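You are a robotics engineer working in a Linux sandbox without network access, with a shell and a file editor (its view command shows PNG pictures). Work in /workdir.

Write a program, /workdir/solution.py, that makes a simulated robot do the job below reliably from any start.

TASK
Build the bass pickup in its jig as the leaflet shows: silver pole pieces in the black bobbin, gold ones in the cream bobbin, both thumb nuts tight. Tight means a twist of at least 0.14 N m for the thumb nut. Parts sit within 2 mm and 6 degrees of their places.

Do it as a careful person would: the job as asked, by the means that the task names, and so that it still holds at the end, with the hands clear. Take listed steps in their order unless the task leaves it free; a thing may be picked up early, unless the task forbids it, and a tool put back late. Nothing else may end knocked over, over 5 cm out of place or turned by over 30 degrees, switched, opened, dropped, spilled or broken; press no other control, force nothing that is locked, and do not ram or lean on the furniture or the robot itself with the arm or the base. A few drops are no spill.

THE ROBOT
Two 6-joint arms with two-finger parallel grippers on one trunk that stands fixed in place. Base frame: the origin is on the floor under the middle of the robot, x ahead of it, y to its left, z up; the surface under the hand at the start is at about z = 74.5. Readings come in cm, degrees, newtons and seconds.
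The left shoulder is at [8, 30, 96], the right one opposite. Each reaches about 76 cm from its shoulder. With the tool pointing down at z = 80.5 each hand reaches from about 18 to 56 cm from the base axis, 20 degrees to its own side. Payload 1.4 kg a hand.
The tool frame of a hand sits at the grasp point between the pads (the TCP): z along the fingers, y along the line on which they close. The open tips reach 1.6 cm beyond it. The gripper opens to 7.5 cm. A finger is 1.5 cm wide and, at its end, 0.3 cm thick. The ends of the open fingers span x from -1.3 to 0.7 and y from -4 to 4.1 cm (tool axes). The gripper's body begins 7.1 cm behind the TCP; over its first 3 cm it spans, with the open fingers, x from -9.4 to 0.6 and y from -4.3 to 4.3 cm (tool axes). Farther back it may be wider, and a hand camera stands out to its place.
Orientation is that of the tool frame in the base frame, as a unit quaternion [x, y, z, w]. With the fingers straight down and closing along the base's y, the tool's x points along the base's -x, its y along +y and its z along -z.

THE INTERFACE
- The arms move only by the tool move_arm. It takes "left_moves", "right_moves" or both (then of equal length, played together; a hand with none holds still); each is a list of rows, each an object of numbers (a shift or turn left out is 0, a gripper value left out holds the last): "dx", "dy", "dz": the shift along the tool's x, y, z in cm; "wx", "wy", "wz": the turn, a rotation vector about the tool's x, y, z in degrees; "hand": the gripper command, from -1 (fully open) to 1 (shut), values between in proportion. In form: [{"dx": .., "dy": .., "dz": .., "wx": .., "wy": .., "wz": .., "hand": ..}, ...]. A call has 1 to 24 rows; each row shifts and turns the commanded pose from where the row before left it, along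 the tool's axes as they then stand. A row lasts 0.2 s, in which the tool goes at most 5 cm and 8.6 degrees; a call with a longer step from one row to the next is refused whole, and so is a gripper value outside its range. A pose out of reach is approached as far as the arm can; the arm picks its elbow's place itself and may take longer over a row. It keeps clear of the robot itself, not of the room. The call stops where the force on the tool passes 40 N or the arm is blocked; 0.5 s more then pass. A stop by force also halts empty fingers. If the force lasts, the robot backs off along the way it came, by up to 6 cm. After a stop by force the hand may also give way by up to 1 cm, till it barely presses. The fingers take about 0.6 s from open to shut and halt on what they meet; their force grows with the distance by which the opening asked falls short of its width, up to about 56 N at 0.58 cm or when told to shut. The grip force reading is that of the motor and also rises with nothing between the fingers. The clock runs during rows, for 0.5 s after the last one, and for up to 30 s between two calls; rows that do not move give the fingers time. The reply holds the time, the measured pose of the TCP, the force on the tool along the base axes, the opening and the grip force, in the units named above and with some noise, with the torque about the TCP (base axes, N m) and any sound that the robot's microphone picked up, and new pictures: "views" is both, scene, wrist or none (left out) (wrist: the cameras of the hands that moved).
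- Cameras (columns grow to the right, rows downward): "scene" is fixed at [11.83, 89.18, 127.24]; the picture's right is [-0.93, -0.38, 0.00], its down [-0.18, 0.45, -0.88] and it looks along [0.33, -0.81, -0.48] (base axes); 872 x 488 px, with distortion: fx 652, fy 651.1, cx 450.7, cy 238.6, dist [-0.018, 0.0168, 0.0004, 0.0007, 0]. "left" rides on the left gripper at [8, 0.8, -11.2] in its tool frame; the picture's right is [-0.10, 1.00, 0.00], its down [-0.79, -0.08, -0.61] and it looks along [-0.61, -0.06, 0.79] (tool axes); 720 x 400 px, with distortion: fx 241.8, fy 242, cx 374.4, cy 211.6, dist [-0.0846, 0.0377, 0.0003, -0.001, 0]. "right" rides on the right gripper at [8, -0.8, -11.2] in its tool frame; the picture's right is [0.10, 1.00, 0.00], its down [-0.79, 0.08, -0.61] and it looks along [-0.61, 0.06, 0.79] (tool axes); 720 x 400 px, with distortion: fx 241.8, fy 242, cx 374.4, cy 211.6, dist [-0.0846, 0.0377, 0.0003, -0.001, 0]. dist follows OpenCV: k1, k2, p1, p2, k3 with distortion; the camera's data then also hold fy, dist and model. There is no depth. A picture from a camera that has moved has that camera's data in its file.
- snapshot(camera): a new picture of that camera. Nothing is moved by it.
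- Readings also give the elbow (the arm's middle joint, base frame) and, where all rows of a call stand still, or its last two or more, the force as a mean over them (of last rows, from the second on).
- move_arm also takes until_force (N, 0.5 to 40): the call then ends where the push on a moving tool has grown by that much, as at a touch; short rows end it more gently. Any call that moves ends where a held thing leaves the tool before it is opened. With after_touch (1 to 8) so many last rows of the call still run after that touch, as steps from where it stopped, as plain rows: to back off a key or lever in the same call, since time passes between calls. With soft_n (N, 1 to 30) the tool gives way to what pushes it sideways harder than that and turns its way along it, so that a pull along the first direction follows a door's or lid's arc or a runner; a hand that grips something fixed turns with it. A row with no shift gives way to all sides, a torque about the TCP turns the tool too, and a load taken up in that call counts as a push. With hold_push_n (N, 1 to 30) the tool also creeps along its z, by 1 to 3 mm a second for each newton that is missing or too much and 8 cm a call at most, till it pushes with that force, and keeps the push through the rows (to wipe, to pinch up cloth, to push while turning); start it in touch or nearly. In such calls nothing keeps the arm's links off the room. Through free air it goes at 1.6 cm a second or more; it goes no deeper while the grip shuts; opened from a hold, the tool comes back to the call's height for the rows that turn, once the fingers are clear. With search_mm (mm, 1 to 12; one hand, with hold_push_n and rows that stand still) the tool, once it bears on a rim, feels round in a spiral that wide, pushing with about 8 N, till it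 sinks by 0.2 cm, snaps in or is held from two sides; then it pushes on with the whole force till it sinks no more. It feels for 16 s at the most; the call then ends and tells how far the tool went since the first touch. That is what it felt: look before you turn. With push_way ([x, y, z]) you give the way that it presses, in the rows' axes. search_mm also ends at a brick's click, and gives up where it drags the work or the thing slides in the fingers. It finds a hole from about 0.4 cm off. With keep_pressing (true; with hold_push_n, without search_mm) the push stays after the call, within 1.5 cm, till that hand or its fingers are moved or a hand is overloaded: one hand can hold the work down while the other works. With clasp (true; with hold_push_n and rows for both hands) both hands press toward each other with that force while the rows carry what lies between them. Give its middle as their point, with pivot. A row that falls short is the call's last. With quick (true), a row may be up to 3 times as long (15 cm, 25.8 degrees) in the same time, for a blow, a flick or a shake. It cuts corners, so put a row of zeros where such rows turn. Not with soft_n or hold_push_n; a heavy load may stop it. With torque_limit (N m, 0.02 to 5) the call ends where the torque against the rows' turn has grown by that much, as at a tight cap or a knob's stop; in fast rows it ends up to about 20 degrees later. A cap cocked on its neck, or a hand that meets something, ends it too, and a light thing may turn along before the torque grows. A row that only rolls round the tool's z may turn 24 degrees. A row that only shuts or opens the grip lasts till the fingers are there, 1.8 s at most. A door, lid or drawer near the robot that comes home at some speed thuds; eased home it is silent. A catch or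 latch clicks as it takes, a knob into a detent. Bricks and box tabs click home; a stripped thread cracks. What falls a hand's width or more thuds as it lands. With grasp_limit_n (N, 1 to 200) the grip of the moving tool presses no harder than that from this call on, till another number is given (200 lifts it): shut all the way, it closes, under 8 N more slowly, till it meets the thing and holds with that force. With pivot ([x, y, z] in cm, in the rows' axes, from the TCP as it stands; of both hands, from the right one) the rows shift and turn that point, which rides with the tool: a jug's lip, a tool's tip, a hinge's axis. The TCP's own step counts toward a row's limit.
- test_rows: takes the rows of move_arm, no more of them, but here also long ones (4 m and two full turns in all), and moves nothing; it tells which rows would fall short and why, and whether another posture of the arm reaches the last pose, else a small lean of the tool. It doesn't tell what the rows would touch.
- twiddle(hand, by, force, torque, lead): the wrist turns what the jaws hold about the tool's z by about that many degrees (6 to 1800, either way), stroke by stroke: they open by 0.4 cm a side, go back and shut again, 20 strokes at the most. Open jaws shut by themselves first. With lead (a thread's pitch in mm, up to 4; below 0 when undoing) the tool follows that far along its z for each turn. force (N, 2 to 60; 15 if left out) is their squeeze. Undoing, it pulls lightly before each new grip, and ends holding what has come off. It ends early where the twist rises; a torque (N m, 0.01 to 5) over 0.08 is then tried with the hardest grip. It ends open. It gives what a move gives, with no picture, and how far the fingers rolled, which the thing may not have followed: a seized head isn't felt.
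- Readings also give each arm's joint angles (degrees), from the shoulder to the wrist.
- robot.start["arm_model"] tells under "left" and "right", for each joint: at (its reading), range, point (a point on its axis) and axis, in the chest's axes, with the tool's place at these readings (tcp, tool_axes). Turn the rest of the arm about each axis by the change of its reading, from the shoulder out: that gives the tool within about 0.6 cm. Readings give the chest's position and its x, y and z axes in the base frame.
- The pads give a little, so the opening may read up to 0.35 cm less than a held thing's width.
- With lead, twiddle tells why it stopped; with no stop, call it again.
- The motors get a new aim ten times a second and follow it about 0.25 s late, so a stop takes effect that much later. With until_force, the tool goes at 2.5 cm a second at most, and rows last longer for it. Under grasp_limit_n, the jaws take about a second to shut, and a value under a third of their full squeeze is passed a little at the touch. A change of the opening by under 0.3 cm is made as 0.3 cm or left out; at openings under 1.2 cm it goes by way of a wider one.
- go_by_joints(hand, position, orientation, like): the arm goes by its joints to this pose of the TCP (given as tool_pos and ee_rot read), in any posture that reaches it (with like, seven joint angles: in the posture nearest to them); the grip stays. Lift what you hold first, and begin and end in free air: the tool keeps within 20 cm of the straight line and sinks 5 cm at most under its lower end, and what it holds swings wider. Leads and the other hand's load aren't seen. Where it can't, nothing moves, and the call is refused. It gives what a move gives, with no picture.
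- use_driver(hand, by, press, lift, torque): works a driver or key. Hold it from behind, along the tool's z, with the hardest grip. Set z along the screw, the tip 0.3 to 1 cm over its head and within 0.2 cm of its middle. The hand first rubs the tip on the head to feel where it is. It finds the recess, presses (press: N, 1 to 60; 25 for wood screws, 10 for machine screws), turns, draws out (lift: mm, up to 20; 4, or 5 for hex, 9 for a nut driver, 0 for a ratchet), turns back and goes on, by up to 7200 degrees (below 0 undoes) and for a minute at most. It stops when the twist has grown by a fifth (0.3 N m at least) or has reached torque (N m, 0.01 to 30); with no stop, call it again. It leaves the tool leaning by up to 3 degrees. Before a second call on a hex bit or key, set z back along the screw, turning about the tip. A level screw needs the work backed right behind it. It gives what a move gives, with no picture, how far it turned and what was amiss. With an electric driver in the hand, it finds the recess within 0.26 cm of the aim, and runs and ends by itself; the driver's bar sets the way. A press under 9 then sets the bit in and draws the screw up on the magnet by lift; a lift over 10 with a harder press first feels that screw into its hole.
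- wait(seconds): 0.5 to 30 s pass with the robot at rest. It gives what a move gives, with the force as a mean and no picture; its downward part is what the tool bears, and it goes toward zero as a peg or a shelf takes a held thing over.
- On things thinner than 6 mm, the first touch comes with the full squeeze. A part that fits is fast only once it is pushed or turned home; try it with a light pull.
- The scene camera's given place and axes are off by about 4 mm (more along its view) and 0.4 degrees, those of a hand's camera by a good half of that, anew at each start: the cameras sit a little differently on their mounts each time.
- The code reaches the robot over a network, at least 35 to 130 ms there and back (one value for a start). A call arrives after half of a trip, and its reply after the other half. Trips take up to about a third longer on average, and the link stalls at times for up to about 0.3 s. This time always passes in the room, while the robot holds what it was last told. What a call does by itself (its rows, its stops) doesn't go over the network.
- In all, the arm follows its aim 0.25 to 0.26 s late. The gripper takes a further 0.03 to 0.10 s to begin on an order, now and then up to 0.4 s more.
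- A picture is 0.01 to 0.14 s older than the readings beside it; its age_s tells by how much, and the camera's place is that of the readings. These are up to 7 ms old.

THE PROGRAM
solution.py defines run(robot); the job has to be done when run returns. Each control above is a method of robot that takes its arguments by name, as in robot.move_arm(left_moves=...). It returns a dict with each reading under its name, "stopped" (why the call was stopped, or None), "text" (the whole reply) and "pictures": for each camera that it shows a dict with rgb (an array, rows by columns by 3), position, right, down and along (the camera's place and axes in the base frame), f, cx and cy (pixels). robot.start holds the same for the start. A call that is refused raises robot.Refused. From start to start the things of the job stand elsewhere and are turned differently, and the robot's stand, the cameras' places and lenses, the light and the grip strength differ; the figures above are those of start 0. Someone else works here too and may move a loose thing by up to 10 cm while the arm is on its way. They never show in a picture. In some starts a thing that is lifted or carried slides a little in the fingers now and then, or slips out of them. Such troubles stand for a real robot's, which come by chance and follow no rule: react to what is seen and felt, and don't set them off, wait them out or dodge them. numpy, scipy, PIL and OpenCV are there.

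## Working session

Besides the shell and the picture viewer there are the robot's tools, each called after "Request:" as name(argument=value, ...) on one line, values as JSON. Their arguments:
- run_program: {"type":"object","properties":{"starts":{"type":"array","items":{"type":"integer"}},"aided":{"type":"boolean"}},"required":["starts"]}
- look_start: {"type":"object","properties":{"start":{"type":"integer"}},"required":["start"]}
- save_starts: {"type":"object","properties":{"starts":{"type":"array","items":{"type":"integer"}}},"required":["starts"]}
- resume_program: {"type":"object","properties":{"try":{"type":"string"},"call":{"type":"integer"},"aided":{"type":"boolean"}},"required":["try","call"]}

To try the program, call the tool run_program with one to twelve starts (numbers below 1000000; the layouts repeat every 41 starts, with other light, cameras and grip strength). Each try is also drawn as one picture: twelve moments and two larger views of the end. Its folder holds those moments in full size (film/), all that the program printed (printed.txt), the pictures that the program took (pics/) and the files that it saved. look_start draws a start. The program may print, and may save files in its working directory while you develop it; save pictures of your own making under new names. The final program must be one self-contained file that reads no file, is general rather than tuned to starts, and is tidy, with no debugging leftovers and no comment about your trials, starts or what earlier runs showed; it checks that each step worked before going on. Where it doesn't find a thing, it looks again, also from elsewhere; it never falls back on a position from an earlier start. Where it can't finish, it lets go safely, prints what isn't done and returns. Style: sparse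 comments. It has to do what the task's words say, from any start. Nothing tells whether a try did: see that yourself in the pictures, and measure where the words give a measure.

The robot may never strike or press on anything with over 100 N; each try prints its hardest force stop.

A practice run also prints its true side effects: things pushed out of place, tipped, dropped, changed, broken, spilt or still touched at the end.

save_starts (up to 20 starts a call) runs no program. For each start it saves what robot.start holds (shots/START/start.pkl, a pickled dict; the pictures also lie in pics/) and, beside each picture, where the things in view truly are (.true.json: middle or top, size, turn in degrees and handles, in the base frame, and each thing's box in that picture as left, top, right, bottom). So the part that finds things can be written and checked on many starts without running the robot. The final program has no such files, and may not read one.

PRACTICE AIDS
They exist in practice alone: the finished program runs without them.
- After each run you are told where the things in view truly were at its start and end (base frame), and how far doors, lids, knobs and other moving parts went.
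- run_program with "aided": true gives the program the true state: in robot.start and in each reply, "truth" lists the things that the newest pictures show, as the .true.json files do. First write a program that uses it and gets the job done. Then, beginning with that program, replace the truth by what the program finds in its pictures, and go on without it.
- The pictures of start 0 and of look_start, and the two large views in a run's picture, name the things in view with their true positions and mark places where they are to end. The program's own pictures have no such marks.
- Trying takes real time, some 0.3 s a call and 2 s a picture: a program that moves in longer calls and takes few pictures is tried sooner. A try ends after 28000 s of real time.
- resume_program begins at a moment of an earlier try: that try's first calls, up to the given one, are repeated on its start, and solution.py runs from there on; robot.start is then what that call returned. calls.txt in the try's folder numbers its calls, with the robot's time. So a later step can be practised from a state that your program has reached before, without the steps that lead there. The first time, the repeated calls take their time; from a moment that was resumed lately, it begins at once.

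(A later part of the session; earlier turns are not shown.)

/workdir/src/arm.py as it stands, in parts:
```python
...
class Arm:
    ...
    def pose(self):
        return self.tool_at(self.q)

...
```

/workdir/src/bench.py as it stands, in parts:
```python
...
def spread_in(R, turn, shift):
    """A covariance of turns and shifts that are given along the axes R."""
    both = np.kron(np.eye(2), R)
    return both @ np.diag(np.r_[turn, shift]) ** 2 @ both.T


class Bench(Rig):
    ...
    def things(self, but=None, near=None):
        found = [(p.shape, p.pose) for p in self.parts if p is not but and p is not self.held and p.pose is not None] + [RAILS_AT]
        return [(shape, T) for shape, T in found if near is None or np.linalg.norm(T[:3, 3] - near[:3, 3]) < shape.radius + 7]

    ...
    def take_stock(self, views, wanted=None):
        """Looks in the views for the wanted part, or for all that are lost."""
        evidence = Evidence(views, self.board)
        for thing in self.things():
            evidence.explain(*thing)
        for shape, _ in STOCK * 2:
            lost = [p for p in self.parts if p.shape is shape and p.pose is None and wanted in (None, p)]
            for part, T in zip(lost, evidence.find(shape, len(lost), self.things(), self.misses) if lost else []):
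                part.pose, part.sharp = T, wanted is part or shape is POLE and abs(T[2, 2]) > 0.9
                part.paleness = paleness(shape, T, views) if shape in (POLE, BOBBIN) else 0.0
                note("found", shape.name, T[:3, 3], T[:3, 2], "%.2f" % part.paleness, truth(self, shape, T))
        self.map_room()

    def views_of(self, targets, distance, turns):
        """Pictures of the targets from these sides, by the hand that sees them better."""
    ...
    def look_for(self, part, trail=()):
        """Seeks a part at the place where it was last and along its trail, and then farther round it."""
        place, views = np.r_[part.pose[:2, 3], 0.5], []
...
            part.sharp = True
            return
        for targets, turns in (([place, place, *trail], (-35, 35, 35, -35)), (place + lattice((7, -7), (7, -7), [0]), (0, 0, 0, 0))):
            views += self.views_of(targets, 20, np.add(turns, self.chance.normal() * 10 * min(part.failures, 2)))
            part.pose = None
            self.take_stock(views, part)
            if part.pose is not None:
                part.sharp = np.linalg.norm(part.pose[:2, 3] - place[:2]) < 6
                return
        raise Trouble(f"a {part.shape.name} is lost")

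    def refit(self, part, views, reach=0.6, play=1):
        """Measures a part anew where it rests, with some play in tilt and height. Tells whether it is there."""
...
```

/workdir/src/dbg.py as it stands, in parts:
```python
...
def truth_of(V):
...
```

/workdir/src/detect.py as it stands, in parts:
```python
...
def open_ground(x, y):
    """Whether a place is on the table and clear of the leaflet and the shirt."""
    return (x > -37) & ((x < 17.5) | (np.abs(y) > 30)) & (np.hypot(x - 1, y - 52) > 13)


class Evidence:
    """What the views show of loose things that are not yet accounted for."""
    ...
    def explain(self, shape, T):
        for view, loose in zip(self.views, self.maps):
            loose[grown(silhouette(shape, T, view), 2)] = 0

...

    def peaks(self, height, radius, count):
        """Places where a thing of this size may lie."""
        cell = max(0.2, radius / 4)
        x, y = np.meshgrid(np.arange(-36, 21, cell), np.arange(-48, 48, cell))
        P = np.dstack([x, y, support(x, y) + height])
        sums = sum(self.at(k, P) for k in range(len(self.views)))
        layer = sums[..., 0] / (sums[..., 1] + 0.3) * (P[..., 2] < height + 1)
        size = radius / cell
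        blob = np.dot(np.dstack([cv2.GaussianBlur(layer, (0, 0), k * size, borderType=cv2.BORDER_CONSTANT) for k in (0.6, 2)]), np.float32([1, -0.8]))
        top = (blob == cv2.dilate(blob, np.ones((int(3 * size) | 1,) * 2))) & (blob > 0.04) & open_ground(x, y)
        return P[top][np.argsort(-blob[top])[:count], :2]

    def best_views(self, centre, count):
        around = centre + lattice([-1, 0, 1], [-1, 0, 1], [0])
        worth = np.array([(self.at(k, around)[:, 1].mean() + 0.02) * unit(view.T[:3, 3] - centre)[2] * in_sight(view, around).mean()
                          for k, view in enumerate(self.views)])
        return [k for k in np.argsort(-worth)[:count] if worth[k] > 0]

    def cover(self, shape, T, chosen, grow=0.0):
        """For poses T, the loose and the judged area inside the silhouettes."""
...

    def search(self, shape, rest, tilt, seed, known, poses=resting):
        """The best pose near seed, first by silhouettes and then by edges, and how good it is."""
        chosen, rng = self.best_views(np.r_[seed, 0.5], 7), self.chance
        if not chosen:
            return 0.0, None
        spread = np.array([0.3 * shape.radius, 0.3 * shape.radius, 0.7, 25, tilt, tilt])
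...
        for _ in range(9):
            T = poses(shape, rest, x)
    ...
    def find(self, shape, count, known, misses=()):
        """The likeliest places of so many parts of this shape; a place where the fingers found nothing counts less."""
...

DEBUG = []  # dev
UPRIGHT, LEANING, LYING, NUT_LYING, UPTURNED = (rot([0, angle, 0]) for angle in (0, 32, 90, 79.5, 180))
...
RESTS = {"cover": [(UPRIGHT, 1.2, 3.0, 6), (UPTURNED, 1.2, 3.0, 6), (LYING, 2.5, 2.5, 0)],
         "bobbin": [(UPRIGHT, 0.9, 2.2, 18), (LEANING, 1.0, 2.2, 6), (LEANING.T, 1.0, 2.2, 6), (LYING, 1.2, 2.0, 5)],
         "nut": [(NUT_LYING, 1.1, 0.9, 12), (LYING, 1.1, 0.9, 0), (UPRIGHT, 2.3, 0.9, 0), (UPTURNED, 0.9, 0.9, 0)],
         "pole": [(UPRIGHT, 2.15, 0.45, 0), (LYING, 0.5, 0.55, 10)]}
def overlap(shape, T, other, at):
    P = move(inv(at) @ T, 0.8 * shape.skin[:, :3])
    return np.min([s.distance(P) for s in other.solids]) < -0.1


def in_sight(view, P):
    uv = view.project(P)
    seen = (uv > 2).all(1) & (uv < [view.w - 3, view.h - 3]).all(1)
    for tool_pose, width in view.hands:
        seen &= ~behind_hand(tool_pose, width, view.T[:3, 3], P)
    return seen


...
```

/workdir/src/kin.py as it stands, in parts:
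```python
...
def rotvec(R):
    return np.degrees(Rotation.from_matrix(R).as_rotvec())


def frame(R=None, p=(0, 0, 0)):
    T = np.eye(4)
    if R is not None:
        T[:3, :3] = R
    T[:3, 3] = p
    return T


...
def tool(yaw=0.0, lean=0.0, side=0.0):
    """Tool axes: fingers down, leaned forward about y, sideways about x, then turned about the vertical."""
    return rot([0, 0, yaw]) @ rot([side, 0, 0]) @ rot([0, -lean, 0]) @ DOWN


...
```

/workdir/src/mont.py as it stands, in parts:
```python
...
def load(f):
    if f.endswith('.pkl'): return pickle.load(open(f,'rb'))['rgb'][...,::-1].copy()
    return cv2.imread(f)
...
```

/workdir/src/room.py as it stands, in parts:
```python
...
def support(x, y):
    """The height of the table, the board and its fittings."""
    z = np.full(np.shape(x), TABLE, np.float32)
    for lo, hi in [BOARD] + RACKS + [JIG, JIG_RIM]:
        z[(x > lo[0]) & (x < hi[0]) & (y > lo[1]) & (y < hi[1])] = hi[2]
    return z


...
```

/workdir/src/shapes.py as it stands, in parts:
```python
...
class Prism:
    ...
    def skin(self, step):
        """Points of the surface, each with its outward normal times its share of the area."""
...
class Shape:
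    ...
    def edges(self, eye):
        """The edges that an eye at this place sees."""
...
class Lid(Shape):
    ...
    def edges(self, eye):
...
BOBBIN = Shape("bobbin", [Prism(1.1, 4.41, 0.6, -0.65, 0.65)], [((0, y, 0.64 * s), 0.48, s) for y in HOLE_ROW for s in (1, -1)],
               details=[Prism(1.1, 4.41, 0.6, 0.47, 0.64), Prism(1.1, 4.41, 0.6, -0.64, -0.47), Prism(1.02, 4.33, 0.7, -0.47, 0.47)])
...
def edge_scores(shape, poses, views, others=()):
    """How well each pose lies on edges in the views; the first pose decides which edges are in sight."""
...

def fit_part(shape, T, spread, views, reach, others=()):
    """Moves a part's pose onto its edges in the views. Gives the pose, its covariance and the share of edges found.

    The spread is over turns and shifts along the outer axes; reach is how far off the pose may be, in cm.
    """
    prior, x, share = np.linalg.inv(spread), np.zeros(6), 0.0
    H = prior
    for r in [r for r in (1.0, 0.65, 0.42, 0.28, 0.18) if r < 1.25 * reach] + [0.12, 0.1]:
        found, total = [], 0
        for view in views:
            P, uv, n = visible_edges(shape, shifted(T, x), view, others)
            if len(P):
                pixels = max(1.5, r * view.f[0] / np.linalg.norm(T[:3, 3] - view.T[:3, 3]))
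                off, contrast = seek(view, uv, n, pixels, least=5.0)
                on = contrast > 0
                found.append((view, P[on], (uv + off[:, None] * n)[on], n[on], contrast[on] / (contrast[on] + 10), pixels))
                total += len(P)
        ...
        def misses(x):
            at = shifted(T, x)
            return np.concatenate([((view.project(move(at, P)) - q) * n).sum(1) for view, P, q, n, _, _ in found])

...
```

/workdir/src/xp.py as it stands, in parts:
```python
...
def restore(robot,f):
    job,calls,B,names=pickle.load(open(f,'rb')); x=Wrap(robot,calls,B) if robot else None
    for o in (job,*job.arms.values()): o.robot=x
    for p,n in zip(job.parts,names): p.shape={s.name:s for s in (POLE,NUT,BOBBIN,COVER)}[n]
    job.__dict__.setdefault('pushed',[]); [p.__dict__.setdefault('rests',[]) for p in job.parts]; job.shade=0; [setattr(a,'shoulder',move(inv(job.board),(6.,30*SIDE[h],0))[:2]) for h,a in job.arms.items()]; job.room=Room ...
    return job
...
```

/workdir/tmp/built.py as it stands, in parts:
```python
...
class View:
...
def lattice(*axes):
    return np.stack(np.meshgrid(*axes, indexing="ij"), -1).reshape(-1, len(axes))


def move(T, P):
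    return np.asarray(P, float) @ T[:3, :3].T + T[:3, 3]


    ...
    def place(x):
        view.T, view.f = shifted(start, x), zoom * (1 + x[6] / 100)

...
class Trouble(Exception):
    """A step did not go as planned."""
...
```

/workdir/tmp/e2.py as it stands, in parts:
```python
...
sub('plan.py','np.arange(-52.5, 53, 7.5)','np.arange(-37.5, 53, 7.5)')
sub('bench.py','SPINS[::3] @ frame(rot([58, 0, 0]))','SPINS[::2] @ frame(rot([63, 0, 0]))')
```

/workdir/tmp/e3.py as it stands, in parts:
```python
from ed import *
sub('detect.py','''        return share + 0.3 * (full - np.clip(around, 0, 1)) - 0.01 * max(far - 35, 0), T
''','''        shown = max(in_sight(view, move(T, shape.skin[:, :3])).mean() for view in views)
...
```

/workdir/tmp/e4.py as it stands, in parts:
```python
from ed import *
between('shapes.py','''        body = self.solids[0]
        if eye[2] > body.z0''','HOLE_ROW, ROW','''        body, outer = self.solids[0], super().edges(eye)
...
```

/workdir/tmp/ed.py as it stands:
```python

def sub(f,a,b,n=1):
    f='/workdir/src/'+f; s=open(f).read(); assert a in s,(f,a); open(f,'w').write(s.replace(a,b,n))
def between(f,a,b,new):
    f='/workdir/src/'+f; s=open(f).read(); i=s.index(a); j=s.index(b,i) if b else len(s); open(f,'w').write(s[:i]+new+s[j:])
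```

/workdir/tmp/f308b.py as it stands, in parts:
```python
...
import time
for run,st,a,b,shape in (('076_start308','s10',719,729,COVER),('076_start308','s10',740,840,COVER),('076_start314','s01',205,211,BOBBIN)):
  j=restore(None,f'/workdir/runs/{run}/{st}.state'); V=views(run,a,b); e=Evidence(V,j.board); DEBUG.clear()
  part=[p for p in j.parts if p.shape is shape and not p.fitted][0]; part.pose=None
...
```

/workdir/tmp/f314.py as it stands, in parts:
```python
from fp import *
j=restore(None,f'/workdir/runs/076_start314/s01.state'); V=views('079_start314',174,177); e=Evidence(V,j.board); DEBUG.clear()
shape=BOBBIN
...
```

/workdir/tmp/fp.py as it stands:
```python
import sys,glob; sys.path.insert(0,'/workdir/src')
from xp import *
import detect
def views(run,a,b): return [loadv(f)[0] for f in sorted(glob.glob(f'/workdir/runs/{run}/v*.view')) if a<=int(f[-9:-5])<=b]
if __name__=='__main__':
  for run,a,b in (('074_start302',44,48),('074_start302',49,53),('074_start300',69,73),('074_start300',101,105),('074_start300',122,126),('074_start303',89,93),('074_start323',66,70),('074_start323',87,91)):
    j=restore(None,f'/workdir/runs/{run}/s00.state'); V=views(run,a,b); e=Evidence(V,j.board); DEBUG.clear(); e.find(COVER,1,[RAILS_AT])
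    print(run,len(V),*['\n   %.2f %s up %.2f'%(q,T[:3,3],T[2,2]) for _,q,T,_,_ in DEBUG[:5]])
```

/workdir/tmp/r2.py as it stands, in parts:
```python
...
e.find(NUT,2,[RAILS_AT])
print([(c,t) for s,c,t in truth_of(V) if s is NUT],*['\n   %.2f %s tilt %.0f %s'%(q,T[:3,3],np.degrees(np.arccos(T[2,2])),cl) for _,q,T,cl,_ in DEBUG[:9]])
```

```bash
cd /workdir/tmp; cat > al.py <<'E'
from fp import *
import re
for run in sys.argv[1:]:
    B=pickle.load(open(f'/workdir/runs/{run}/s00.state','rb'))[2]; out=[]
    calls=sorted({int(m) for m in re.findall(r'(?:refit bobbin|held bobbin).*#(\d+)',open(f'/workdir/runs/{run}/log.txt').read())})
    for c in calls:
        v=views(run,c,c)
        if not v: continue
        v=v[0]; ts=[t for t in v.truth if t['name']=='wound bobbin']
        t=min(ts,key=lambda t:np.linalg.norm(move(inv(B),t['centre'])-v.tool[:3,3]))
        if 14<t['tilt']<166: continue
        T=frame(rot([0,0,t['yaw']-rotvec(B[:3,:3])[2]+90]),move(inv(B),t['centre']))
        sp=spread_in(np.eye(3),(4,4,2),(.1,.1,.05))
        T,_,s=fit_part(BOBBIN,T,sp,[v],.3,[RAILS_AT])
        sp=spread_in(np.eye(3),(.5,.5,4),(.15,.15,.02))
        o=[fit_part(BOBBIN,T@frame(None,(0,d,0)),sp,[v],.1,[RAILS_AT])[2] for d in (1.9,-1.9)]
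        out.append('%d:%.2f/%+.2f'%(c,s,s-max(o)))
    print(run,*out)
E
python al.py 080_start329 080_start343 080_start332 080_start330 071_start237 071_start238 071_start230
```

```text
080_start329 56:0.71/+0.17 58:0.65/+0.15 60:0.68/+0.17 62:0.66/+0.16 65:0.65/+0.14 83:0.81/+0.19 89:0.76/+0.17 91:0.69/+0.15 106:0.75/+0.05 112:0.55/+0.08 125:0.74/+0.10 133:0.69/+0.15 139:0.68/+0.20 141:0.68/+0.20 143:0.68/+0.19 146:0.70/+0.17 149:0.76/+0.22 151:0.75/+0.20 176:0.66/+0.19 178:0.71/+0.21 180:0.71/+0.15 183:0.71/+0.17 200:0.75/+0.02 214:0.65/+0.19 216:0.71/+0.20 218:0.68/+0.19 221:0.68/+0.20 224:0.76/+0.20 226:0.73/+0.16 251:0.70/+0.22 253:0.74/+0.22 255:0.72/+0.24 257:0.69/+0.19 260:0.71/+0.20 263:0.75/+0.21 265:0.78/+0.23
080_start343 61:0.19/-0.01 83:0.66/+0.13 85:0.54/+0.12 87:0.46/+0.21 125:0.28/+0.01 128:0.35/+0.04 179:0.60/+0.15 201:0.63/+0.12 203:0.28/+0.03 231:0.67/+0.18 233:0.62/+0.11 235:0.62/+0.13 237:0.62/+0.14 239:0.63/+0.15 241:0.67/+0.17 244:0.61/+0.13 247:0.28/+0.00 249:0.27/+0.03 274:0.63/+0.17 276:0.56/+0.16 278:0.40/+0.06 280:0.54/+0.18 282:0.38/+0.04 284:0.40/+0.06 287:0.38/+0.01 291:0.36/+0.06 293:0.28/+0.05 318:0.62/+0.19 320:0.39/+0.07 322:0.40/+0.06 325:0.42/+0.05 329:0.36/-0.07 331:0.22/+0.01 356:0.66/+0.19 358:0.60/+0.13 360:0.61/+0.17 363:0.60/+0.13 367:0.59/+0.15 369:0.30/+0.01
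080_start332 101:0.64/+0.14 104:0.54/+0.13 106:0.49/+0.08 108:0.51/+0.07 111:0.41/+0.05 114:0.37/+0.03 117:0.40/+0.05 119:0.35/-0.00 136:0.66/+0.18 138:0.63/+0.16 141:0.50/+0.05 143:0.63/+0.14 146:0.36/+0.00 148:0.54/+0.09 151:0.46/+0.05 153:0.56/+0.13 186:0.66/+0.20 188:0.59/+0.19 190:0.44/+0.12 192:0.54/+0.14 194:0.44/+0.11 196:0.44/+0.11 199:0.30/+0.05 224:0.70/+0.19 226:0.65/+0.17 228:0.55/+0.10 230:0.58/+0.10 233:0.57/+0.12 237:0.66/+0.16 239:0.69/+0.19 262:0.76/+0.23 264:0.73/+0.21 266:0.67/+0.23 269:0.40/+0.08 289:0.66/+0.18 291:0.66/+0.15 293:0.61/+0.14 295:0.62/+0.17 298:0.34/+0.02 302:0.32/+0.03 304:0.29/-0.05
080_start330 63:0.69/+0.17 65:0.67/+0.09 67:0.60/+0.07 111:0.67/+0.20 113:0.65/+0.18 115:0.60/+0.15 118:0.64/+0.16 122:0.69/+0.21 124:0.25/+0.01 149:0.54/+0.17 151:0.53/+0.18 153:0.53/+0.17 155:0.55/+0.18 158:0.55/+0.18 176:0.66/+0.23 182:0.14/+0.01 184:0.12/-0.03 186:0.13/-0.05 188:0.12/+0.01 190:0.12/+0.00 192:0.11/-0.02 195:0.13/-0.00 198:0.23/-0.03 200:0.27/+0.01 225:0.60/+0.17 227:0.62/+0.16 229:0.61/+0.14 232:0.61/+0.18 235:0.34/+0.06 237:0.29/+0.00 264:0.55/+0.17 278:0.55/+0.18 280:0.50/+0.13 282:0.48/+0.15 284:0.49/+0.15 286:0.49/+0.16 289:0.49/+0.13 292:0.40/+0.02 295:0.59/+0.19
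071_start237 65:0.64/+0.17 67:0.70/+0.21 69:0.60/+0.20 72:0.60/+0.19 75:0.70/+0.23 77:0.71/+0.22 100:0.68/+0.17 102:0.62/+0.17 104:0.60/+0.17 107:0.61/+0.17 110:0.67/+0.19 112:0.65/+0.19
071_start238 118:0.33/+0.03 120:0.33/-0.00 123:0.39/+0.05 126:0.39/+0.08 128:0.34/-0.02 130:0.35/+0.00 132:0.39/-0.08 134:0.49/+0.01 154:0.30/+0.09 156:0.30/+0.01 158:0.41/-0.01 161:0.42/-0.01 164:0.29/-0.03 167:0.56/+0.15 170:0.38/+0.04 193:0.65/+0.19 195:0.63/+0.18 197:0.65/+0.19 200:0.45/+0.04 203:0.29/+0.02 205:0.31/+0.03
071_start230 60:0.65/+0.06 62:0.56/+0.04 64:0.42/+0.03 82:0.74/+0.23 84:0.71/+0.23 86:0.68/+0.25 89:0.66/+0.24 91:0.64/+0.22 100:0.72/+0.24 102:0.67/+0.23 104:0.58/+0.20 107:0.68/+0.25 109:0.67/+0.25 120:0.51/+0.16 122:0.38/+0.08 124:0.32/+0.07 127:0.36/+0.05 130:0.25/+0.01 132:0.36/+0.06 158:0.46/+0.11 160:0.51/+0.15 162:0.49/+0.11 164:0.48/+0.05 166:0.45/+0.05 169:0.44/+0.09 172:0.29/-0.03 175:0.37/+0.03 200:0.66/+0.22 202:0.61/+0.17 204:0.65/+0.18 207:0.64/+0.19 210:0.46/-0.00 213:0.24/-0.00
```

```bash
cd /workdir/tmp; cat > e1.py <<'E'
from ed import *
sub('shapes.py','def fit_part(shape, T, spread, views, reach, others=()):','def fit_edges(shape, T, spread, views, reach, others):')
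s=open('/workdir/src/shapes.py').read().rstrip('\n')+'''


def fit_part(shape, T, spread, views, reach, others=()):
    """The same, but a bobbin is also tried one hole along, where most of its edges fit as well."""
    best = fit_edges(shape, T, spread, views, reach, others)
    fits = [fit_edges(shape, best[0] @ frame(None, (0, y, 0)), spread, views, 0.18, others) for y in (1.9, -1.9) if shape is BOBBIN]
    return max([best] + [fit for fit in fits if fit[2] > max(best[2] + 0.09, 0.5)], key=lambda fit: fit[2])
'''
open('/workdir/src/shapes.py','w').write(s)
E
python e1.py; cat > f329.py <<'E'
from fp import *
import time
ims=[]
for run,st,a,b,shape in (('080_start329','s00',84,87,BOBBIN),('080_start329','s00',107,110,BOBBIN),('080_start329','s00',126,129,BOBBIN),('080_start329','s00',134,137,BOBBIN),('080_start329','s00',201,212,BOBBIN)):
    j=restore(None,f'/workdir/runs/{run}/{st}.state'); V=views(run,a,b); e=Evidence(V,j.board); DEBUG.clear()
    part=max([p for p in j.parts if p.shape is shape and not p.fitted],key=lambda p:p.paleness); part.pose=None
    for th in j.things(): e.explain(*th)
    t=time.time(); e.find(shape,1,j.things())
    print(run,len(V),'%.0fs'%(time.time()-t),[(c,t) for s,c,t in truth_of(V[-5:]) if s is shape and c[2]>2],*['\n   %.2f %s tilt %.0f %s'%(q,T[:3,3],np.degrees(np.arccos(T[2,2])),cl) for _,q,T,cl,_ in DEBUG[:4]])
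E
python f329.py
```

```text
080_start329 2 7s [(array([1.48, 0.35, 3.3 ]), 0)] 
   0.56 [-3.5   3.57  2.95] tilt 76 False
080_start329 2 11s [(array([1.48, 0.35, 3.3 ]), 0)] 
   0.56 [-3.44  1.75  2.6 ] tilt 11 False 
   0.56 [-3.44  2.45  2.56] tilt 9 True 
   0.31 [-14.54  28.88   1.1 ] tilt 90 True
080_start329 2 11s [(array([1.48, 0.35, 3.3 ]), 0)] 
   0.56 [-0.66 -6.74  3.01] tilt 30 False
080_start329 2 9s [(array([1.48, 0.35, 3.3 ]), 0)] 
   0.62 [1.46 0.32 3.37] tilt 179 False 
   0.59 [1.49 0.33 3.34] tilt 1 True
080_start329 6 22s [(array([ 1.2 , -1.48,  3.2 ]), 3)] 
   0.83 [ 1.19 -1.49  3.21] tilt 177 True 
   0.55 [-15.65  30.57   0.2 ] tilt 90 True
```

```bash
cd /workdir; for d in runs/080_start*; do grep -A60 "DROP \(bobbin\|cover\|nut\)" $d/log.txt | grep "DROP\|^found\|Trying again: [^d]\|^route" | awk '/DROP/{n=0; print ""; printf "%s | ", $0; next} n<1{ printf "%s", substr($0,1,75); n++}' | sed 's/row [0-9]* of [0-9]* //' | cut -c1-170; done | grep -v "^$"
```

```text
DROP bobbin [1.03 0.51 6.35] TRUE[ 2.67  1.59 -3.45] t2 y3 #74 | found bobbin [3.71 2.13 2.92] [0.05 0.01 1.  ] 0.58 TRUE[-0.01 -0.03 -0.02]
DROP bobbin [-4.71 12.69  8.48] TRUE[-3.39  3.91 -7.28] t38 y0 #143 | found bobbin [-8.12 16.65  1.15] [-0.6  0.   0.8] -1.09 TRUE[ 0.02 -0.05  0
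DROP cover [ 2.26 -2.68  7.18] TRUE[ 3.84 -5.42 -5.08] t26 y-13 #648 | found cover [ 6.12 -8.11  2.04] [ 0.42 -0.1   0.9 ] 0.00 TRUE[-0.02  0.01  
DROP nut [-1.41 -9.58  9.36] TRUE[-1.69 -1.22 -8.36] t80 y-3 #769 | found nut [  1.19 -25.92   0.97] [ 0.69 -0.71  0.18] 0.00 TRUE[0.01 0.02 0.
DROP nut [-10.07 -19.12   2.8 ] TRUE[-0.53  0.22 -1.8 ] t80 y-70 #917 | found nut [-10.58 -18.98   0.97] [-0.24  0.95  0.18] 0.00 TRUE[-0.02  0.08 
DROP bobbin [0.99 0.27 6.04] TRUE[ 0.5   0.09 -2.74] t0 y4 #68 | found bobbin [-3.5   3.57  2.95] [-0.97  0.    0.24] 0.53 TRUE[ 4.98 -3.22 
DROP bobbin [-21.71   1.49   7.86] TRUE[ 3.91 -1.19 -7.66] t90 y-59 #71 | found bobbin [-17.84   0.4    0.19] [ 0.51 -0.86 -0.02] 0.95 TRUE[ 0.04 -0.
DROP bobbin [0.61 6.72 7.31] TRUE[ 0.59 -6.72 -4.41] t0 y0 #161 | found bobbin [ 1.57 10.97  2.15] [0.09 0.23 0.97] -0.59 TRUE[ 0.33  1.83 -0
DROP cover [ 3.94 -4.69  7.42] TRUE[ 3.66 -5.91 -6.42] t0 y-11 #796 | found cover [  7.56 -10.53   1.01] [ 0. -0.  1.] 0.00 TRUE[ 0.04 -0.07 -0.0
DROP nut [-17.73  -5.96   3.17] TRUE[-2.17 -3.24 -3.07] t80 y-36 #865 | found nut [-19.8   -8.84   0.04] [ 0.88 -0.43  0.18] 0.00 TRUE[0.1  0.04 0.
DROP nut [-7.5  -9.96  4.13] TRUE[7.5  3.86 0.37] t0 y-77 #976 | found nut [  0.72 -18.88   0.97] [0.91 0.38 0.18] 0.00 TRUE[ 0.08 -0.02  0.
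DROP bobbin [-6.22 38.29  7.46] TRUE[ 4.02 -2.29 -7.76] t180 y36 #206 | found bobbin [-2.23 35.99 -0.24] [0.05 0.03 1.  ] 0.83 TRUE[ 0.03  0.01 -0.
DROP bobbin [-5.37  3.68  7.72] TRUE[-2.43  1.52 -7.12] t0 y-7 #272 | found bobbin [-7.8   5.23  0.64] [ 0.05 -0.    1.  ] -0.74 TRUE[-0.   -0.03
DROP cover [-27.53  -9.75   6.83] TRUE[-0.07 -0.15 -6.73] t0 y31 #826 | found cover [-27.64  -9.84   0.04] [0.01 0.01 1.  ] 0.00 TRUE[ 0.04 -0.06  
DROP nut [-18.42  -2.37   3.12] TRUE[ 2.52  1.27 -3.02] t80 y16 #898 | found nut [-15.85  -1.11   0.06] [-0.9   0.39  0.17] 0.00 TRUE[-0.05  0.01 
DROP nut [-14.7  -10.59   4.44] TRUE[-1.6   3.19 -4.34] t79 y79 #996 | found nut [-17.13  -7.24   0.05] [-0.19 -0.97  0.18] 0.00 TRUE[ 0.03 -0.06 
DROP bobbin [-27.02   4.72   1.14] TRUE[ 5.52 -0.12  7.66] t9 y-19 #75 | found bobbin [-28.86   5.96  -0.28] [ 0.06 -0.03  1.  ] 0.78 TRUE[ 7.36 -1.
DROP bobbin [-1.56  0.73  6.24] TRUE[-1.44  1.17 -3.04] t15 y6 #166 | found bobbin [-3.01  1.91  3.21] [-0.26  0.    0.97] -0.67 TRUE[ 0.01 -0.01
DROP bobbin [0.8  0.21 5.89] TRUE[ 7.1  -2.41 -5.29] t180 y-6 #94 | found bobbin [ 7.95 -2.19  0.67] [0.03 0.   1.  ] 0.56 TRUE[-0.05 -0.01 -0.
DROP bobbin [-4.63 10.7   8.17] TRUE[-3.47  3.7  -6.87] t13 y30 #165 | found bobbin [-8.21 14.44  1.4 ] [-0.12  0.07  0.99] -0.34 TRUE[ 0.11 -0.04
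DROP bobbin [ 1.89 20.75  3.64] TRUE[ 0.61 -0.55 -3.04] t0 y2 #71 | found bobbin [ 2.53 20.23  0.64] [0.03 0.01 1.  ] 0.57 TRUE[-0.03 -0.03 -0.
DROP bobbin [-1.59  3.87  7.58] TRUE[ 2.79 -3.87 -4.68] t0 y0 #134 | found bobbin [-1.15 11.51  1.93] [-0.06  0.3   0.95] -0.72 TRUE[-0.05 -0.01
DROP cover [ 0.01 -0.17  8.27] TRUE[ 0.49 -0.53 -3.67] t0 y2 #603 | found cover [ 0.46 -0.63  4.55] [-0.02  0.    1.  ] 0.00 TRUE[ 0.04 -0.07  
DROP nut [-8.03 -2.18  9.51] TRUE[-0.97  0.28 -8.51] t80 y67 #667 | found nut [-8.94 -1.98  0.95] [0.59 0.79 0.16] 0.00 TRUE[ 0.04 -0.02  0.05]
DROP nut [-9.83  2.71  6.81] TRUE[-3.97 -6.31 -6.21] t53 y18 #750 | found nut [-13.83  -3.53   0.62] [ 0.74 -0.22  0.64] 0.00 TRUE[ 0.03 -0.07 
DROP bobbin [-11.61  -3.39   6.24] TRUE[ 5.51  3.89 -4.04] t20 y-85 #90 | found bobbin [-6.07  0.52  2.16] [-0.34 -0.01  0.94] 0.54 TRUE[-0.03 -0.02 
DROP bobbin [-0.59  3.96  7.29] TRUE[ 1.89 -3.96 -4.39] t0 y0 #164 | found bobbin [-0.88 11.84  1.87] [0.   0.27 0.96] -0.95 TRUE[-0.02 -0.04  0
DROP cover [ 4.42 -3.81  7.75] TRUE[ 4.18 -5.09 -5.75] t22 y18 #956 | found cover [ 8.57 -8.9   1.92] [0.36 0.12 0.92] 0.00 TRUE[ 0.03 -0.    0.0
DROP nut [-22.61 -18.98   2.94] TRUE[-1.09 -1.72 -2.84] t80 y-64 #1055 | found nut [-23.44 -20.38   0.06] [-0.64  0.75  0.17] 0.00 TRUE[ 0.04 -0.02 
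DROP nut [-14.51 -13.37   2.98] TRUE[ 2.41 -6.73 -1.98] t80 y2 #1150 | found nut [-12.14 -20.1    0.98] [-0.78  0.6   0.18] 0.00 TRUE[0.04 0.   0.
```

```bash
cd /workdir/tmp; cat > e1.py <<'E'
from ed import *
between('detect.py','    def search(self','DEBUG = []','''    def guesses(self, shape, poses, rest, tilt, seed, chosen, known):
        """The best poses near seed: one by silhouettes, and one from there by edges."""
        spread, rng = np.array([0.3 * shape.radius, 0.3 * shape.radius, 0.7, 25, tilt, tilt]), self.chance
        x = np.r_[seed, PLATE + 1, 0, 0, 0] + rng.normal(size=(400, 6)) * spread * [1, 1, 1, 2.4 if shape is BOBBIN else 15, 1, 1]
        for _ in range(9):
            T = poses(shape, rest, x)
            score = self.cover(shape, T, chosen) @ [1, -0.45]
            best = np.argsort(-score)[:8]
            spread = spread * 0.7
            x = np.r_[x[best], x[np.repeat(best, 10)] + rng.normal(size=(80, 6)) * spread]
        if score[best[0]] < 0.1 or shape is POLE:
            return [T[best[0]]] * int(score[best[0]] > 0.1)
        spread, x = np.array([0.1 * shape.radius, 0.1 * shape.radius, 0.4, 6, 0.7 * tilt, 0.7 * tilt]), x[:1]
        for count in (800, 300, 150, 80):
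            x = np.r_[x, x[rng.integers(len(x), size=count)] + rng.normal(size=(count, 6)) * spread]
            score = edge_scores(shape, poses(shape, rest, x), [self.views[k] for k in chosen[:6]], known)
            x, spread = x[np.argsort(-score)[:6]], spread / 2
        return [T[best[0]], poses(shape, rest, x)[0]]

    def search(self, shape, rest, tilt, seed, known):
        """How well a part that rests near seed fits, and its pose."""
        chosen = self.best_views(np.r_[seed, 0.5], 7)
        views, guesses = [self.views[k] for k in chosen[:6]], chosen and self.guesses(shape, resting, rest, tilt, seed, chosen, known)
        if not guesses:
            return 0.0, None
        spread = np.diag([0.5 + tilt / 8, 0.5 + tilt / 8, 6, 0.25, 0.25, 0.05]) ** 2
        T, _, share = max((fit_part(shape, T, spread, views, 0.3, known) for T in guesses), key=lambda fit: fit[2])
        inside, snug, wide = (self.cover(shape, T[None], chosen, grow)[0] for grow in (0.0, 0.1, 0.6))
        full, around = inside[0] / (inside[1] + 0.1), (wide - snug)[0] / (abs(wide - snug)[1] + 1)
        far = min(np.linalg.norm(T[:3, 3] - view.T[:3, 3]) for view in views)
        shown = max(in_sight(view, move(T, shape.skin[:, :3])).mean() for view in views)
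        unpropped = shape in (COVER, BOBBIN) and 0.1 < abs(T[2, 2]) < 0.998 and np.ptp(support(*move(T, shape.points).T[:2])) == 0
        return share + 0.3 * (full - np.clip(around, 0, 1)) - 0.01 * max(far - 35, 0) - 0.7 * max(0.6 - shown, 0) - 0.08 * unpropped, T

    def search_jig(self, shape, known):
        """The same for a part that has fallen onto the jig, where it may lie anyhow and hardly stands out."""
        chosen, flat = self.best_views(np.array([0, 0, PLATE]), 6), shape in (COVER, BOBBIN)
        guesses = [frame(None, (x, y, PLATE + 1)) for x, y in lattice(np.arange(-2.4, 3, 0.8), (-3.3, 0, 3.3)) if shape is BOBBIN]
        for rest, height, radius, _ in RESTS[shape.name][:3] if chosen else ():
            for seed in lattice((-3, 3), (-5, 0, 5)) if flat else self.peaks(height + 0.5, radius, 3, on_jig=True):
                guesses += self.guesses(shape, sprawling, rest, 20 if flat else 8, seed, chosen, known)
        spread, views = np.diag([3, 3, 6, 0.25, 0.25, 0.25]) ** 2, [self.views[k] for k in chosen]
        fits = [fit_part(shape, T, spread, views, 0.42, known) for T in guesses]
        return [(share + 0.17, T) for T, _, share in fits if share > 0.37 and T[2, 3] > 1]

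    def find(self, shape, count, known, misses=()):
        """The likeliest places of so many parts of this shape; a place that has proved empty counts less."""
        candidates = [self.search(shape, rest, tilt, seed, known) for rest, height, radius, tilt in RESTS[shape.name]
                      for seed in self.peaks(height, radius, 2 * count + 3)]
        candidates = [(quality - 0.15 * (T[2, 3] > PLATE), T) for quality, T in candidates if quality > 0.3 and open_ground(*T[:2, 3])]
        if not any(quality > 0.6 for quality, _ in candidates):
            candidates += self.search_jig(shape, known)
        candidates = [(quality - 0.1 * sum(np.linalg.norm(T[:3, 3] - p) < 0.6 for p in misses), T) for quality, T in candidates]
        found = []
        for quality, T in sorted(candidates, key=lambda c: -c[0]):
            # The cover and the pocket are hollow, so a clear fit may reach into other things.
            clear = shape in (COVER, BOBBIN) and quality > 0.54
            clash = any(overlap(shape, T, other, at) for other, at in known + [(shape, at) for at in found] if other is shape or not clear)
            DEBUG.append((shape, quality, T, clash, len(found) < count))  # dev
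            if quality > 0.45 and len(found) < count and not clash:
                found.append(T)
                self.explain(shape, T)
        return found


''')
sub('detect.py','def peaks(self, height, radius, count):','def peaks(self, height, radius, count, on_jig=False):')
sub('detect.py','(P[..., 2] < height + 1)','((P[..., 2] > height + 1) == on_jig)')
E
python e1.py; cat > f329.py <<'E'
from fp import *
import time
ims=[]
C=(('080_start329','s00',84,87,BOBBIN),('080_start329','s00',107,110,BOBBIN),('080_start329','s00',126,129,BOBBIN),('080_start329','s00',201,212,BOBBIN),('076_start308','s10',719,729,COVER),('076_start308','s10',740,840,COVER),('076_start314','s01',205,211,BOBBIN),('080_start333','s05',527,600,POLE),('080_start333','s05',763,850,POLE),('080_start336','s09',773,850,POLE),('080_start336','s08',636,650,POLE))
for run,st,a,b,shape in C[int(sys.argv[1]):int(sys.argv[2])]:
    j=restore(None,f'/workdir/runs/{run}/{st}.state'); V=views(run,a,b); e=Evidence(V,j.board); DEBUG.clear()
    tr=[(c,t) for s,c,t in truth_of(V[-5:]) if s is shape]
    for p in j.parts:
        if p.shape is shape and not p.fitted and p.pose is not None and min(np.linalg.norm(c-p.pose[:3,3]) for s,c,t in truth_of(V) if s is shape)>.5: p.pose=None
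    for th in j.things()+[(STUD_POST,T) for T in j.studs]: e.explain(*th)
    t=time.time(); e.find(shape,1,j.things())
    print(run,len(V),'%.0fs'%(time.time()-t),[(c,t) for s,c,t in truth_of(V) if s is shape and c[2]>2 and not any(p.fitted and np.linalg.norm(c-p.pose[:3,3])<.4 for p in j.parts)],*['\n   %.2f %s tilt %.0f %s'%(q,T[:3,3],np.degrees(np.arccos(T[2,2])),cl) for _,q,T,cl,_ in DEBUG[:3]])
E
python f329.py 0 6 > o1 & python f329.py 6 12 > o2; wait; cat o1 o2
```

```text
080_start329 2 13s [(array([1.48, 0.35, 3.3 ]), 0)] 
   0.85 [1.44 0.32 3.38] tilt 2 False
080_start329 2 17s [(array([1.48, 0.35, 3.3 ]), 0)] 
   0.88 [1.46 0.33 3.35] tilt 2 False 
   0.71 [ 1.58 -1.55  3.35] tilt 2 True 
   0.69 [ 1.64 -1.51  3.23] tilt 4 True
080_start329 2 18s [(array([1.48, 0.35, 3.3 ]), 0)] 
   0.85 [1.45 0.33 3.37] tilt 2 False 
   0.69 [ 1.58 -1.55  3.35] tilt 3 True
080_start329 6 41s [(array([ 1.2 , -1.48,  3.2 ]), 3)] 
   0.83 [ 1.17 -1.49  3.22] tilt 4 False 
   0.83 [ 1.18 -1.49  3.21] tilt 3 True 
   0.79 [ 1.15 -1.5   3.23] tilt 5 True
076_start308 6 19s [(array([ 3.6, -4.4,  3.4]), 41)]
076_start308 47 27s [(array([ 3.5, -4.9,  3.2]), 30)] 
   0.60 [ 3.43 -4.91  3.21] tilt 30 False 
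   0.17 [ 3.4  -4.03  3.35] tilt 179 True
076_start314 4 31s [(array([-0.5,  5.2,  3.8]), 34)] 
   0.39 [-0.16  5.33  3.47] tilt 31 True 
   0.37 [  5.1  -26.61   0.64] tilt 1 False 
   0.36 [-0.58  5.2   3.54] tilt 33 False
080_start333 32 3s [(array([-0.9, -5.8,  3.4]), 0)] 
   0.65 [-0.89 -5.77  3.4 ] tilt 3 False 
   0.36 [ 13.12 -10.27   0.47] tilt 89 True 
   0.35 [-15.2   -1.94  -0.46] tilt 90 True
080_start333 39 3s [(array([-0.9, -5.8,  3.4]), 0)] 
   0.35 [ -3.   -24.99   0.52] tilt 90 True 
   0.31 [ -3.12 -24.63   0.47] tilt 91 True
080_start336 35 3s [(array([ 1.1, -0.1,  4.1]), 90)] 
   0.35 [4.93 2.76 0.44] tilt 90 False 
   0.33 [4.93 1.96 0.45] tilt 90 False 
   0.33 [ 4.85 -6.27  0.43] tilt 90 False
080_start336 8 1s [(array([ 1.1, -0.1,  4.1]), 90)] 
   0.40 [-5.87 10.92  0.83] tilt 83 False 
   0.37 [-8.34  2.21  0.45] tilt 90 True 
   0.33 [-7.78  1.95  1.1 ] tilt 0 True
```

```bash
cd /workdir/tmp; sed -i 's/if share > 0.37 and T\[2, 3\] > 1\]/if share > 0.2 and T[2, 3] > 1]/' ../src/detect.py; sed -i "s/('076_start314','s01',205,211,BOBBIN)/('076_start314','s01',205,211,BOBBIN),('076_start314','s01',213,217,BOBBIN),('076_start314','s00',3,50,BOBBIN),('080_start330','s01',130,150,BOBBIN)/" f329.py; python f329.py 4 7 > o1 & python f329.py 7 14 > o2; wait; cat o1 o2
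```

```text
076_start308 6 20s [(array([ 3.6, -4.4,  3.4]), 41)]
076_start308 47 27s [(array([ 3.5, -4.9,  3.2]), 30)] 
   0.60 [ 3.43 -4.91  3.21] tilt 30 False 
   0.41 [ 3.47 -4.9   3.12] tilt 29 True 
   0.17 [ 3.4  -4.03  3.35] tilt 179 True
076_start314 4 31s [(array([-0.5,  5.2,  3.8]), 34)] 
   0.49 [-0.55  5.23  3.75] tilt 33 False 
   0.49 [-0.55  5.23  3.75] tilt 33 True 
   0.49 [-0.55  5.23  3.75] tilt 33 True
076_start314 3 23s [(array([-0.5,  5.2,  3.8]), 34)] 
   0.73 [ 1.21 -0.04  2.94] tilt 1 True 
   0.59 [-0.56  5.21  3.72] tilt 35 False 
   0.59 [-0.56  5.21  3.72] tilt 36 True
076_start314 22 49s [] 
   0.40 [-3.61 -2.59  2.97] tilt 37 False 
   0.40 [-3.62 -2.48  2.98] tilt 37 False 
   0.37 [-1.75  2.41  2.8 ] tilt 4 True
080_start330 9 41s [] 
   0.85 [ 1.22 -0.02  2.96] tilt 0 True 
   0.44 [1.14 3.61 2.99] tilt 4 True 
   0.43 [-1.94  0.05  3.08] tilt 4 True
080_start333 32 3s [(array([-0.9, -5.8,  3.4]), 0)] 
   0.65 [-0.89 -5.77  3.4 ] tilt 3 False 
   0.43 [-0.61 -6.03  3.2 ] tilt 62 True 
   0.36 [ 13.12 -10.27   0.47] tilt 89 True
080_start333 39 3s [(array([-0.9, -5.8,  3.4]), 0)] 
   0.40 [-0.48 -6.08  2.77] tilt 117 False 
   0.38 [-2.32  5.09  2.76] tilt 102 True 
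   0.35 [ -3.   -24.99   0.52] tilt 90 True
080_start336 35 3s [(array([ 1.1, -0.1,  4.1]), 90)] 
   0.35 [4.93 2.76 0.44] tilt 90 False 
   0.33 [4.93 1.96 0.45] tilt 90 False 
   0.33 [ 4.85 -6.27  0.43] tilt 90 False
080_start336 8 1s [(array([ 1.1, -0.1,  4.1]), 90)] 
   0.45 [ 1.22 -7.31  2.6 ] tilt 101 False 
   0.40 [-5.87 10.92  0.83] tilt 83 False 
   0.37 [-8.34  2.21  0.45] tilt 90 True
```

```bash
cd /workdir/tmp; cat > e1.py <<'E'
from ed import *
sub('detect.py','if share > 0.2 and T[2, 3] > 1]','if share > 0.3 and T[2, 3] > 1]')
sub('bench.py','''        for thing in self.things():
            evidence.explain(*thing)''','''        for thing in self.things() + [(STUD_POST, T) for T in self.studs]:
            evidence.explain(*thing)''')
sub('bench.py','''        place, views = np.r_[part.pose[:2, 3], 0.5], []
        if support(*place[:2]) > 1 and self.refit(part, self.views_of([part.pose[:3, 3]] * 2, 16, (-30, 30)), play=5):''','''        last, place, views = part.pose[:3, 3], np.r_[part.pose[:2, 3], 0.5], []
        if support(*place[:2]) > 1 and self.refit(part, self.views_of([last, last], 16, (-30, 30)), play=5):''')
sub('bench.py','''        raise Trouble(f"a {part.shape.name} is lost")''','''        self.misses.append(last)
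        raise Trouble(f"a {part.shape.name} is lost")''')
E
python e1.py; cd ..; for s in 343 330; do grep "DROP\|Trying\|<<<\|found bob\|route bob\|in jig\|stir\|held bob" runs/080_start$s/log.txt | cut -c1-165 | sed -n '/DROP/,/<<< black/p' | tail -32; echo; done
```

```text
  in jig [ 0.1  -1.97 -1.    0.16 -0.02  0.01] [0.55 0.61 0.39 0.49 0.33 0.25] TRUE[-0.06  0.   -0.06] t0 y0 #378
<<< black bobbin True call 378 t 552 cpu 97 06:57
DROP pole row 9 of 12 [ 0.49 -2.17  7.61] TRUE[ 0.71 -0.63 -4.21] t180 y27 #493
Trying again: dropped
Trying again: a pole is lost
  in jig [-0.05 -0.03 -0.   -0.03  0.06 -0.01] [0.45 0.28 0.29] TRUE[ 0.01 -0.02  0.01] t0 y-60 #562
<<< gold pole 3 True call 562 t 787 cpu 127 07:02
  in jig [ 0.   -0.   -0.   -0.02 -0.06 -0.  ] [0.58 0.26 0.23] TRUE[ 0.03  0.   -0.  ] t0 y34 #663
<<< gold pole 4 True call 663 t 927 cpu 148 07:04
  in jig [ 0.03 -0.06  0.   -0.08 -0.05 -0.  ] [0.61 0.25 0.24] TRUE[-0.03 -0.01  0.01] t0 y-7 #700
<<< silver pole 1 True call 700 t 969 cpu 150 07:05
  in jig [ 0.03 -0.04  0.   -0.01 -0.07 -0.01] [0.48 0.24 0.29] TRUE[0.01 0.02 0.01] t0 y58 #756
<<< silver pole 2 True call 756 t 1024 cpu 156 07:06
DROP pole row 11 of 16 [-2.09  5.73  9.37] TRUE[ 3.29 -2.93 -5.97] t0 y34 #769
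Trying again: dropped
Trying again: the pole is not where it was
  in jig [-0.03 -0.03  0.   -0.01  0.06 -0.  ] [0.57 0.29 0.2 ] TRUE[-0.01 -0.09  0.  ] t0 y83 #872
<<< silver pole 3 True call 872 t 1198 cpu 187 07:10
  in jig [-0.02 -0.02  0.    0.    0.01  0.  ] [0.51 0.17 0.26] TRUE[-0.01  0.06 -0.  ] t0 y57 #929
<<< silver pole 4 True call 929 t 1284 cpu 199 07:12
DROP cover row 4 of 8 [ 4.42 -3.81  7.75] TRUE[ 4.18 -5.09 -5.75] t22 y18 #956
Trying again: dropped
  in jig [ 0.06  0.11 -0.69  0.04 -0.08  0.01] [0.49 0.15] TRUE[-0.    0.01 -0.01] t0 y0 #1028
<<< cover True call 1028 t 1432 cpu 222 07:15
DROP nut row 18 of 20 [-22.61 -18.98   2.94] TRUE[-1.09 -1.72 -2.84] t80 y-64 #1055
Trying again: dropped
  in jig [ 0.07 -0.41 -0.   -0.04 -0.   -0.14] [0.51 0.51] TRUE[0.02 0.03 0.05] t0 y57 #1117
<<< thumb nut 1 True call 1129 t 1567 cpu 238 07:17
DROP nut row 7 of 14 [-14.51 -13.37   2.98] TRUE[ 2.41 -6.73 -1.98] t80 y2 #1150
Trying again: dropped
  in jig [-0.63 -0.3  -0.    0.08 -0.06 -0.09] [0.41 0.14] TRUE[ 0.1  -0.02 -0.  ] t0 y-1 #1232
<<< thumb nut 2 True call 1246 t 1741 cpu 262 07:21

  stir [-0.14  4.12  0.53  0.16  0.14  0.05] TRUE[0.1  0.   0.15] t7 y0 #298
  in jig [ 0.09 -2.9  -0.1   0.16  0.07  0.01] [0.4  0.47 0.31 0.36 0.28 0.22] TRUE[-0.06 -0.07 -0.06] t0 y0 #304
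<<< black bobbin True call 304 t 499 cpu 128 06:56
DROP pole row 13 of 19 [  3.18 -10.14   6.14] TRUE[-1.98  7.24 -2.74] t0 y56 #444
Trying again: dropped
  in jig [ 0.01  0.03 -0.    0.04 -0.02  0.  ] [0.52 0.29 0.21] TRUE[0.05 0.   0.  ] t180 y22 #517
<<< gold pole 3 True call 517 t 753 cpu 148 07:01
  in jig [-0.05 -0.04  0.   -0.04  0.08 -0.02] [0.53 0.26 0.24] TRUE[ 0.03 -0.    0.02] t0 y-33 #553
<<< gold pole 4 True call 553 t 795 cpu 150 07:02
  in jig [-0.01 -0.01  0.   -0.02 -0.   -0.01] [0.54 0.24 0.19] TRUE[ 0.02 -0.07  0.02] t0 y-55 #598
<<< silver pole 1 True call 598 t 861 cpu 153 07:03
  in jig [ 0.04 -0.04  0.   -0.08 -0.09 -0.01] [0.67 0.22 0.22] TRUE[-0.02  0.02  0.02] t0 y58 #630
<<< silver pole 2 True call 630 t 901 cpu 157 07:04
DROP pole row 12 of 15 [-1.34  1.17  8.53] TRUE[ 0.14 -2.17 -5.13] t0 y58 #641
Trying again: dropped
  in jig [ 0.01  0.02 -0.    0.05  0.01  0.  ] [0.57 0.23 0.23] TRUE[-0.   -0.03  0.  ] t180 y-10 #727
<<< silver pole 3 True call 727 t 1040 cpu 172 07:07
  in jig [-0.04 -0.01  0.   -0.03  0.08 -0.02] [0.55 0.22 0.22] TRUE[-0.02 -0.01  0.03] t0 y15 #768
<<< silver pole 4 True call 768 t 1086 cpu 174 07:08
DROP cover row 6 of 10 [ 3.94 -4.69  7.42] TRUE[ 3.66 -5.91 -6.42] t0 y-11 #796
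Trying again: dropped
  in jig [ 0.01  0.06 -0.01  0.   -0.01 -0.01] [0.51 0.16] TRUE[-0.04 -0.01  0.01] t0 y0 #844
<<< cover True call 844 t 1207 cpu 190 07:10
DROP nut row 10 of 20 [-17.73  -5.96   3.17] TRUE[-2.17 -3.24 -3.07] t80 y-36 #865
Trying again: dropped
  in jig [-0.06 -0.2   0.    0.    0.03 -0.12] [0.53 0.53] TRUE[ 0.01 -0.01  0.02] t0 y33 #943
<<< thumb nut 1 True call 955 t 1357 cpu 209 07:13
DROP nut row 7 of 10 [-7.5  -9.96  4.13] TRUE[7.5  3.86 0.37] t0 y-77 #976
Trying again: dropped
Trying again: the nut will not go on
  in jig [-0.27 -0.17 -0.    0.07 -0.02 -0.14] [0.49 0.49] TRUE[ 0.01 -0.07  0.05] t0 y-11 #1318
<<< thumb nut 2 True call 1331 t 1794 cpu 243 07:24
```

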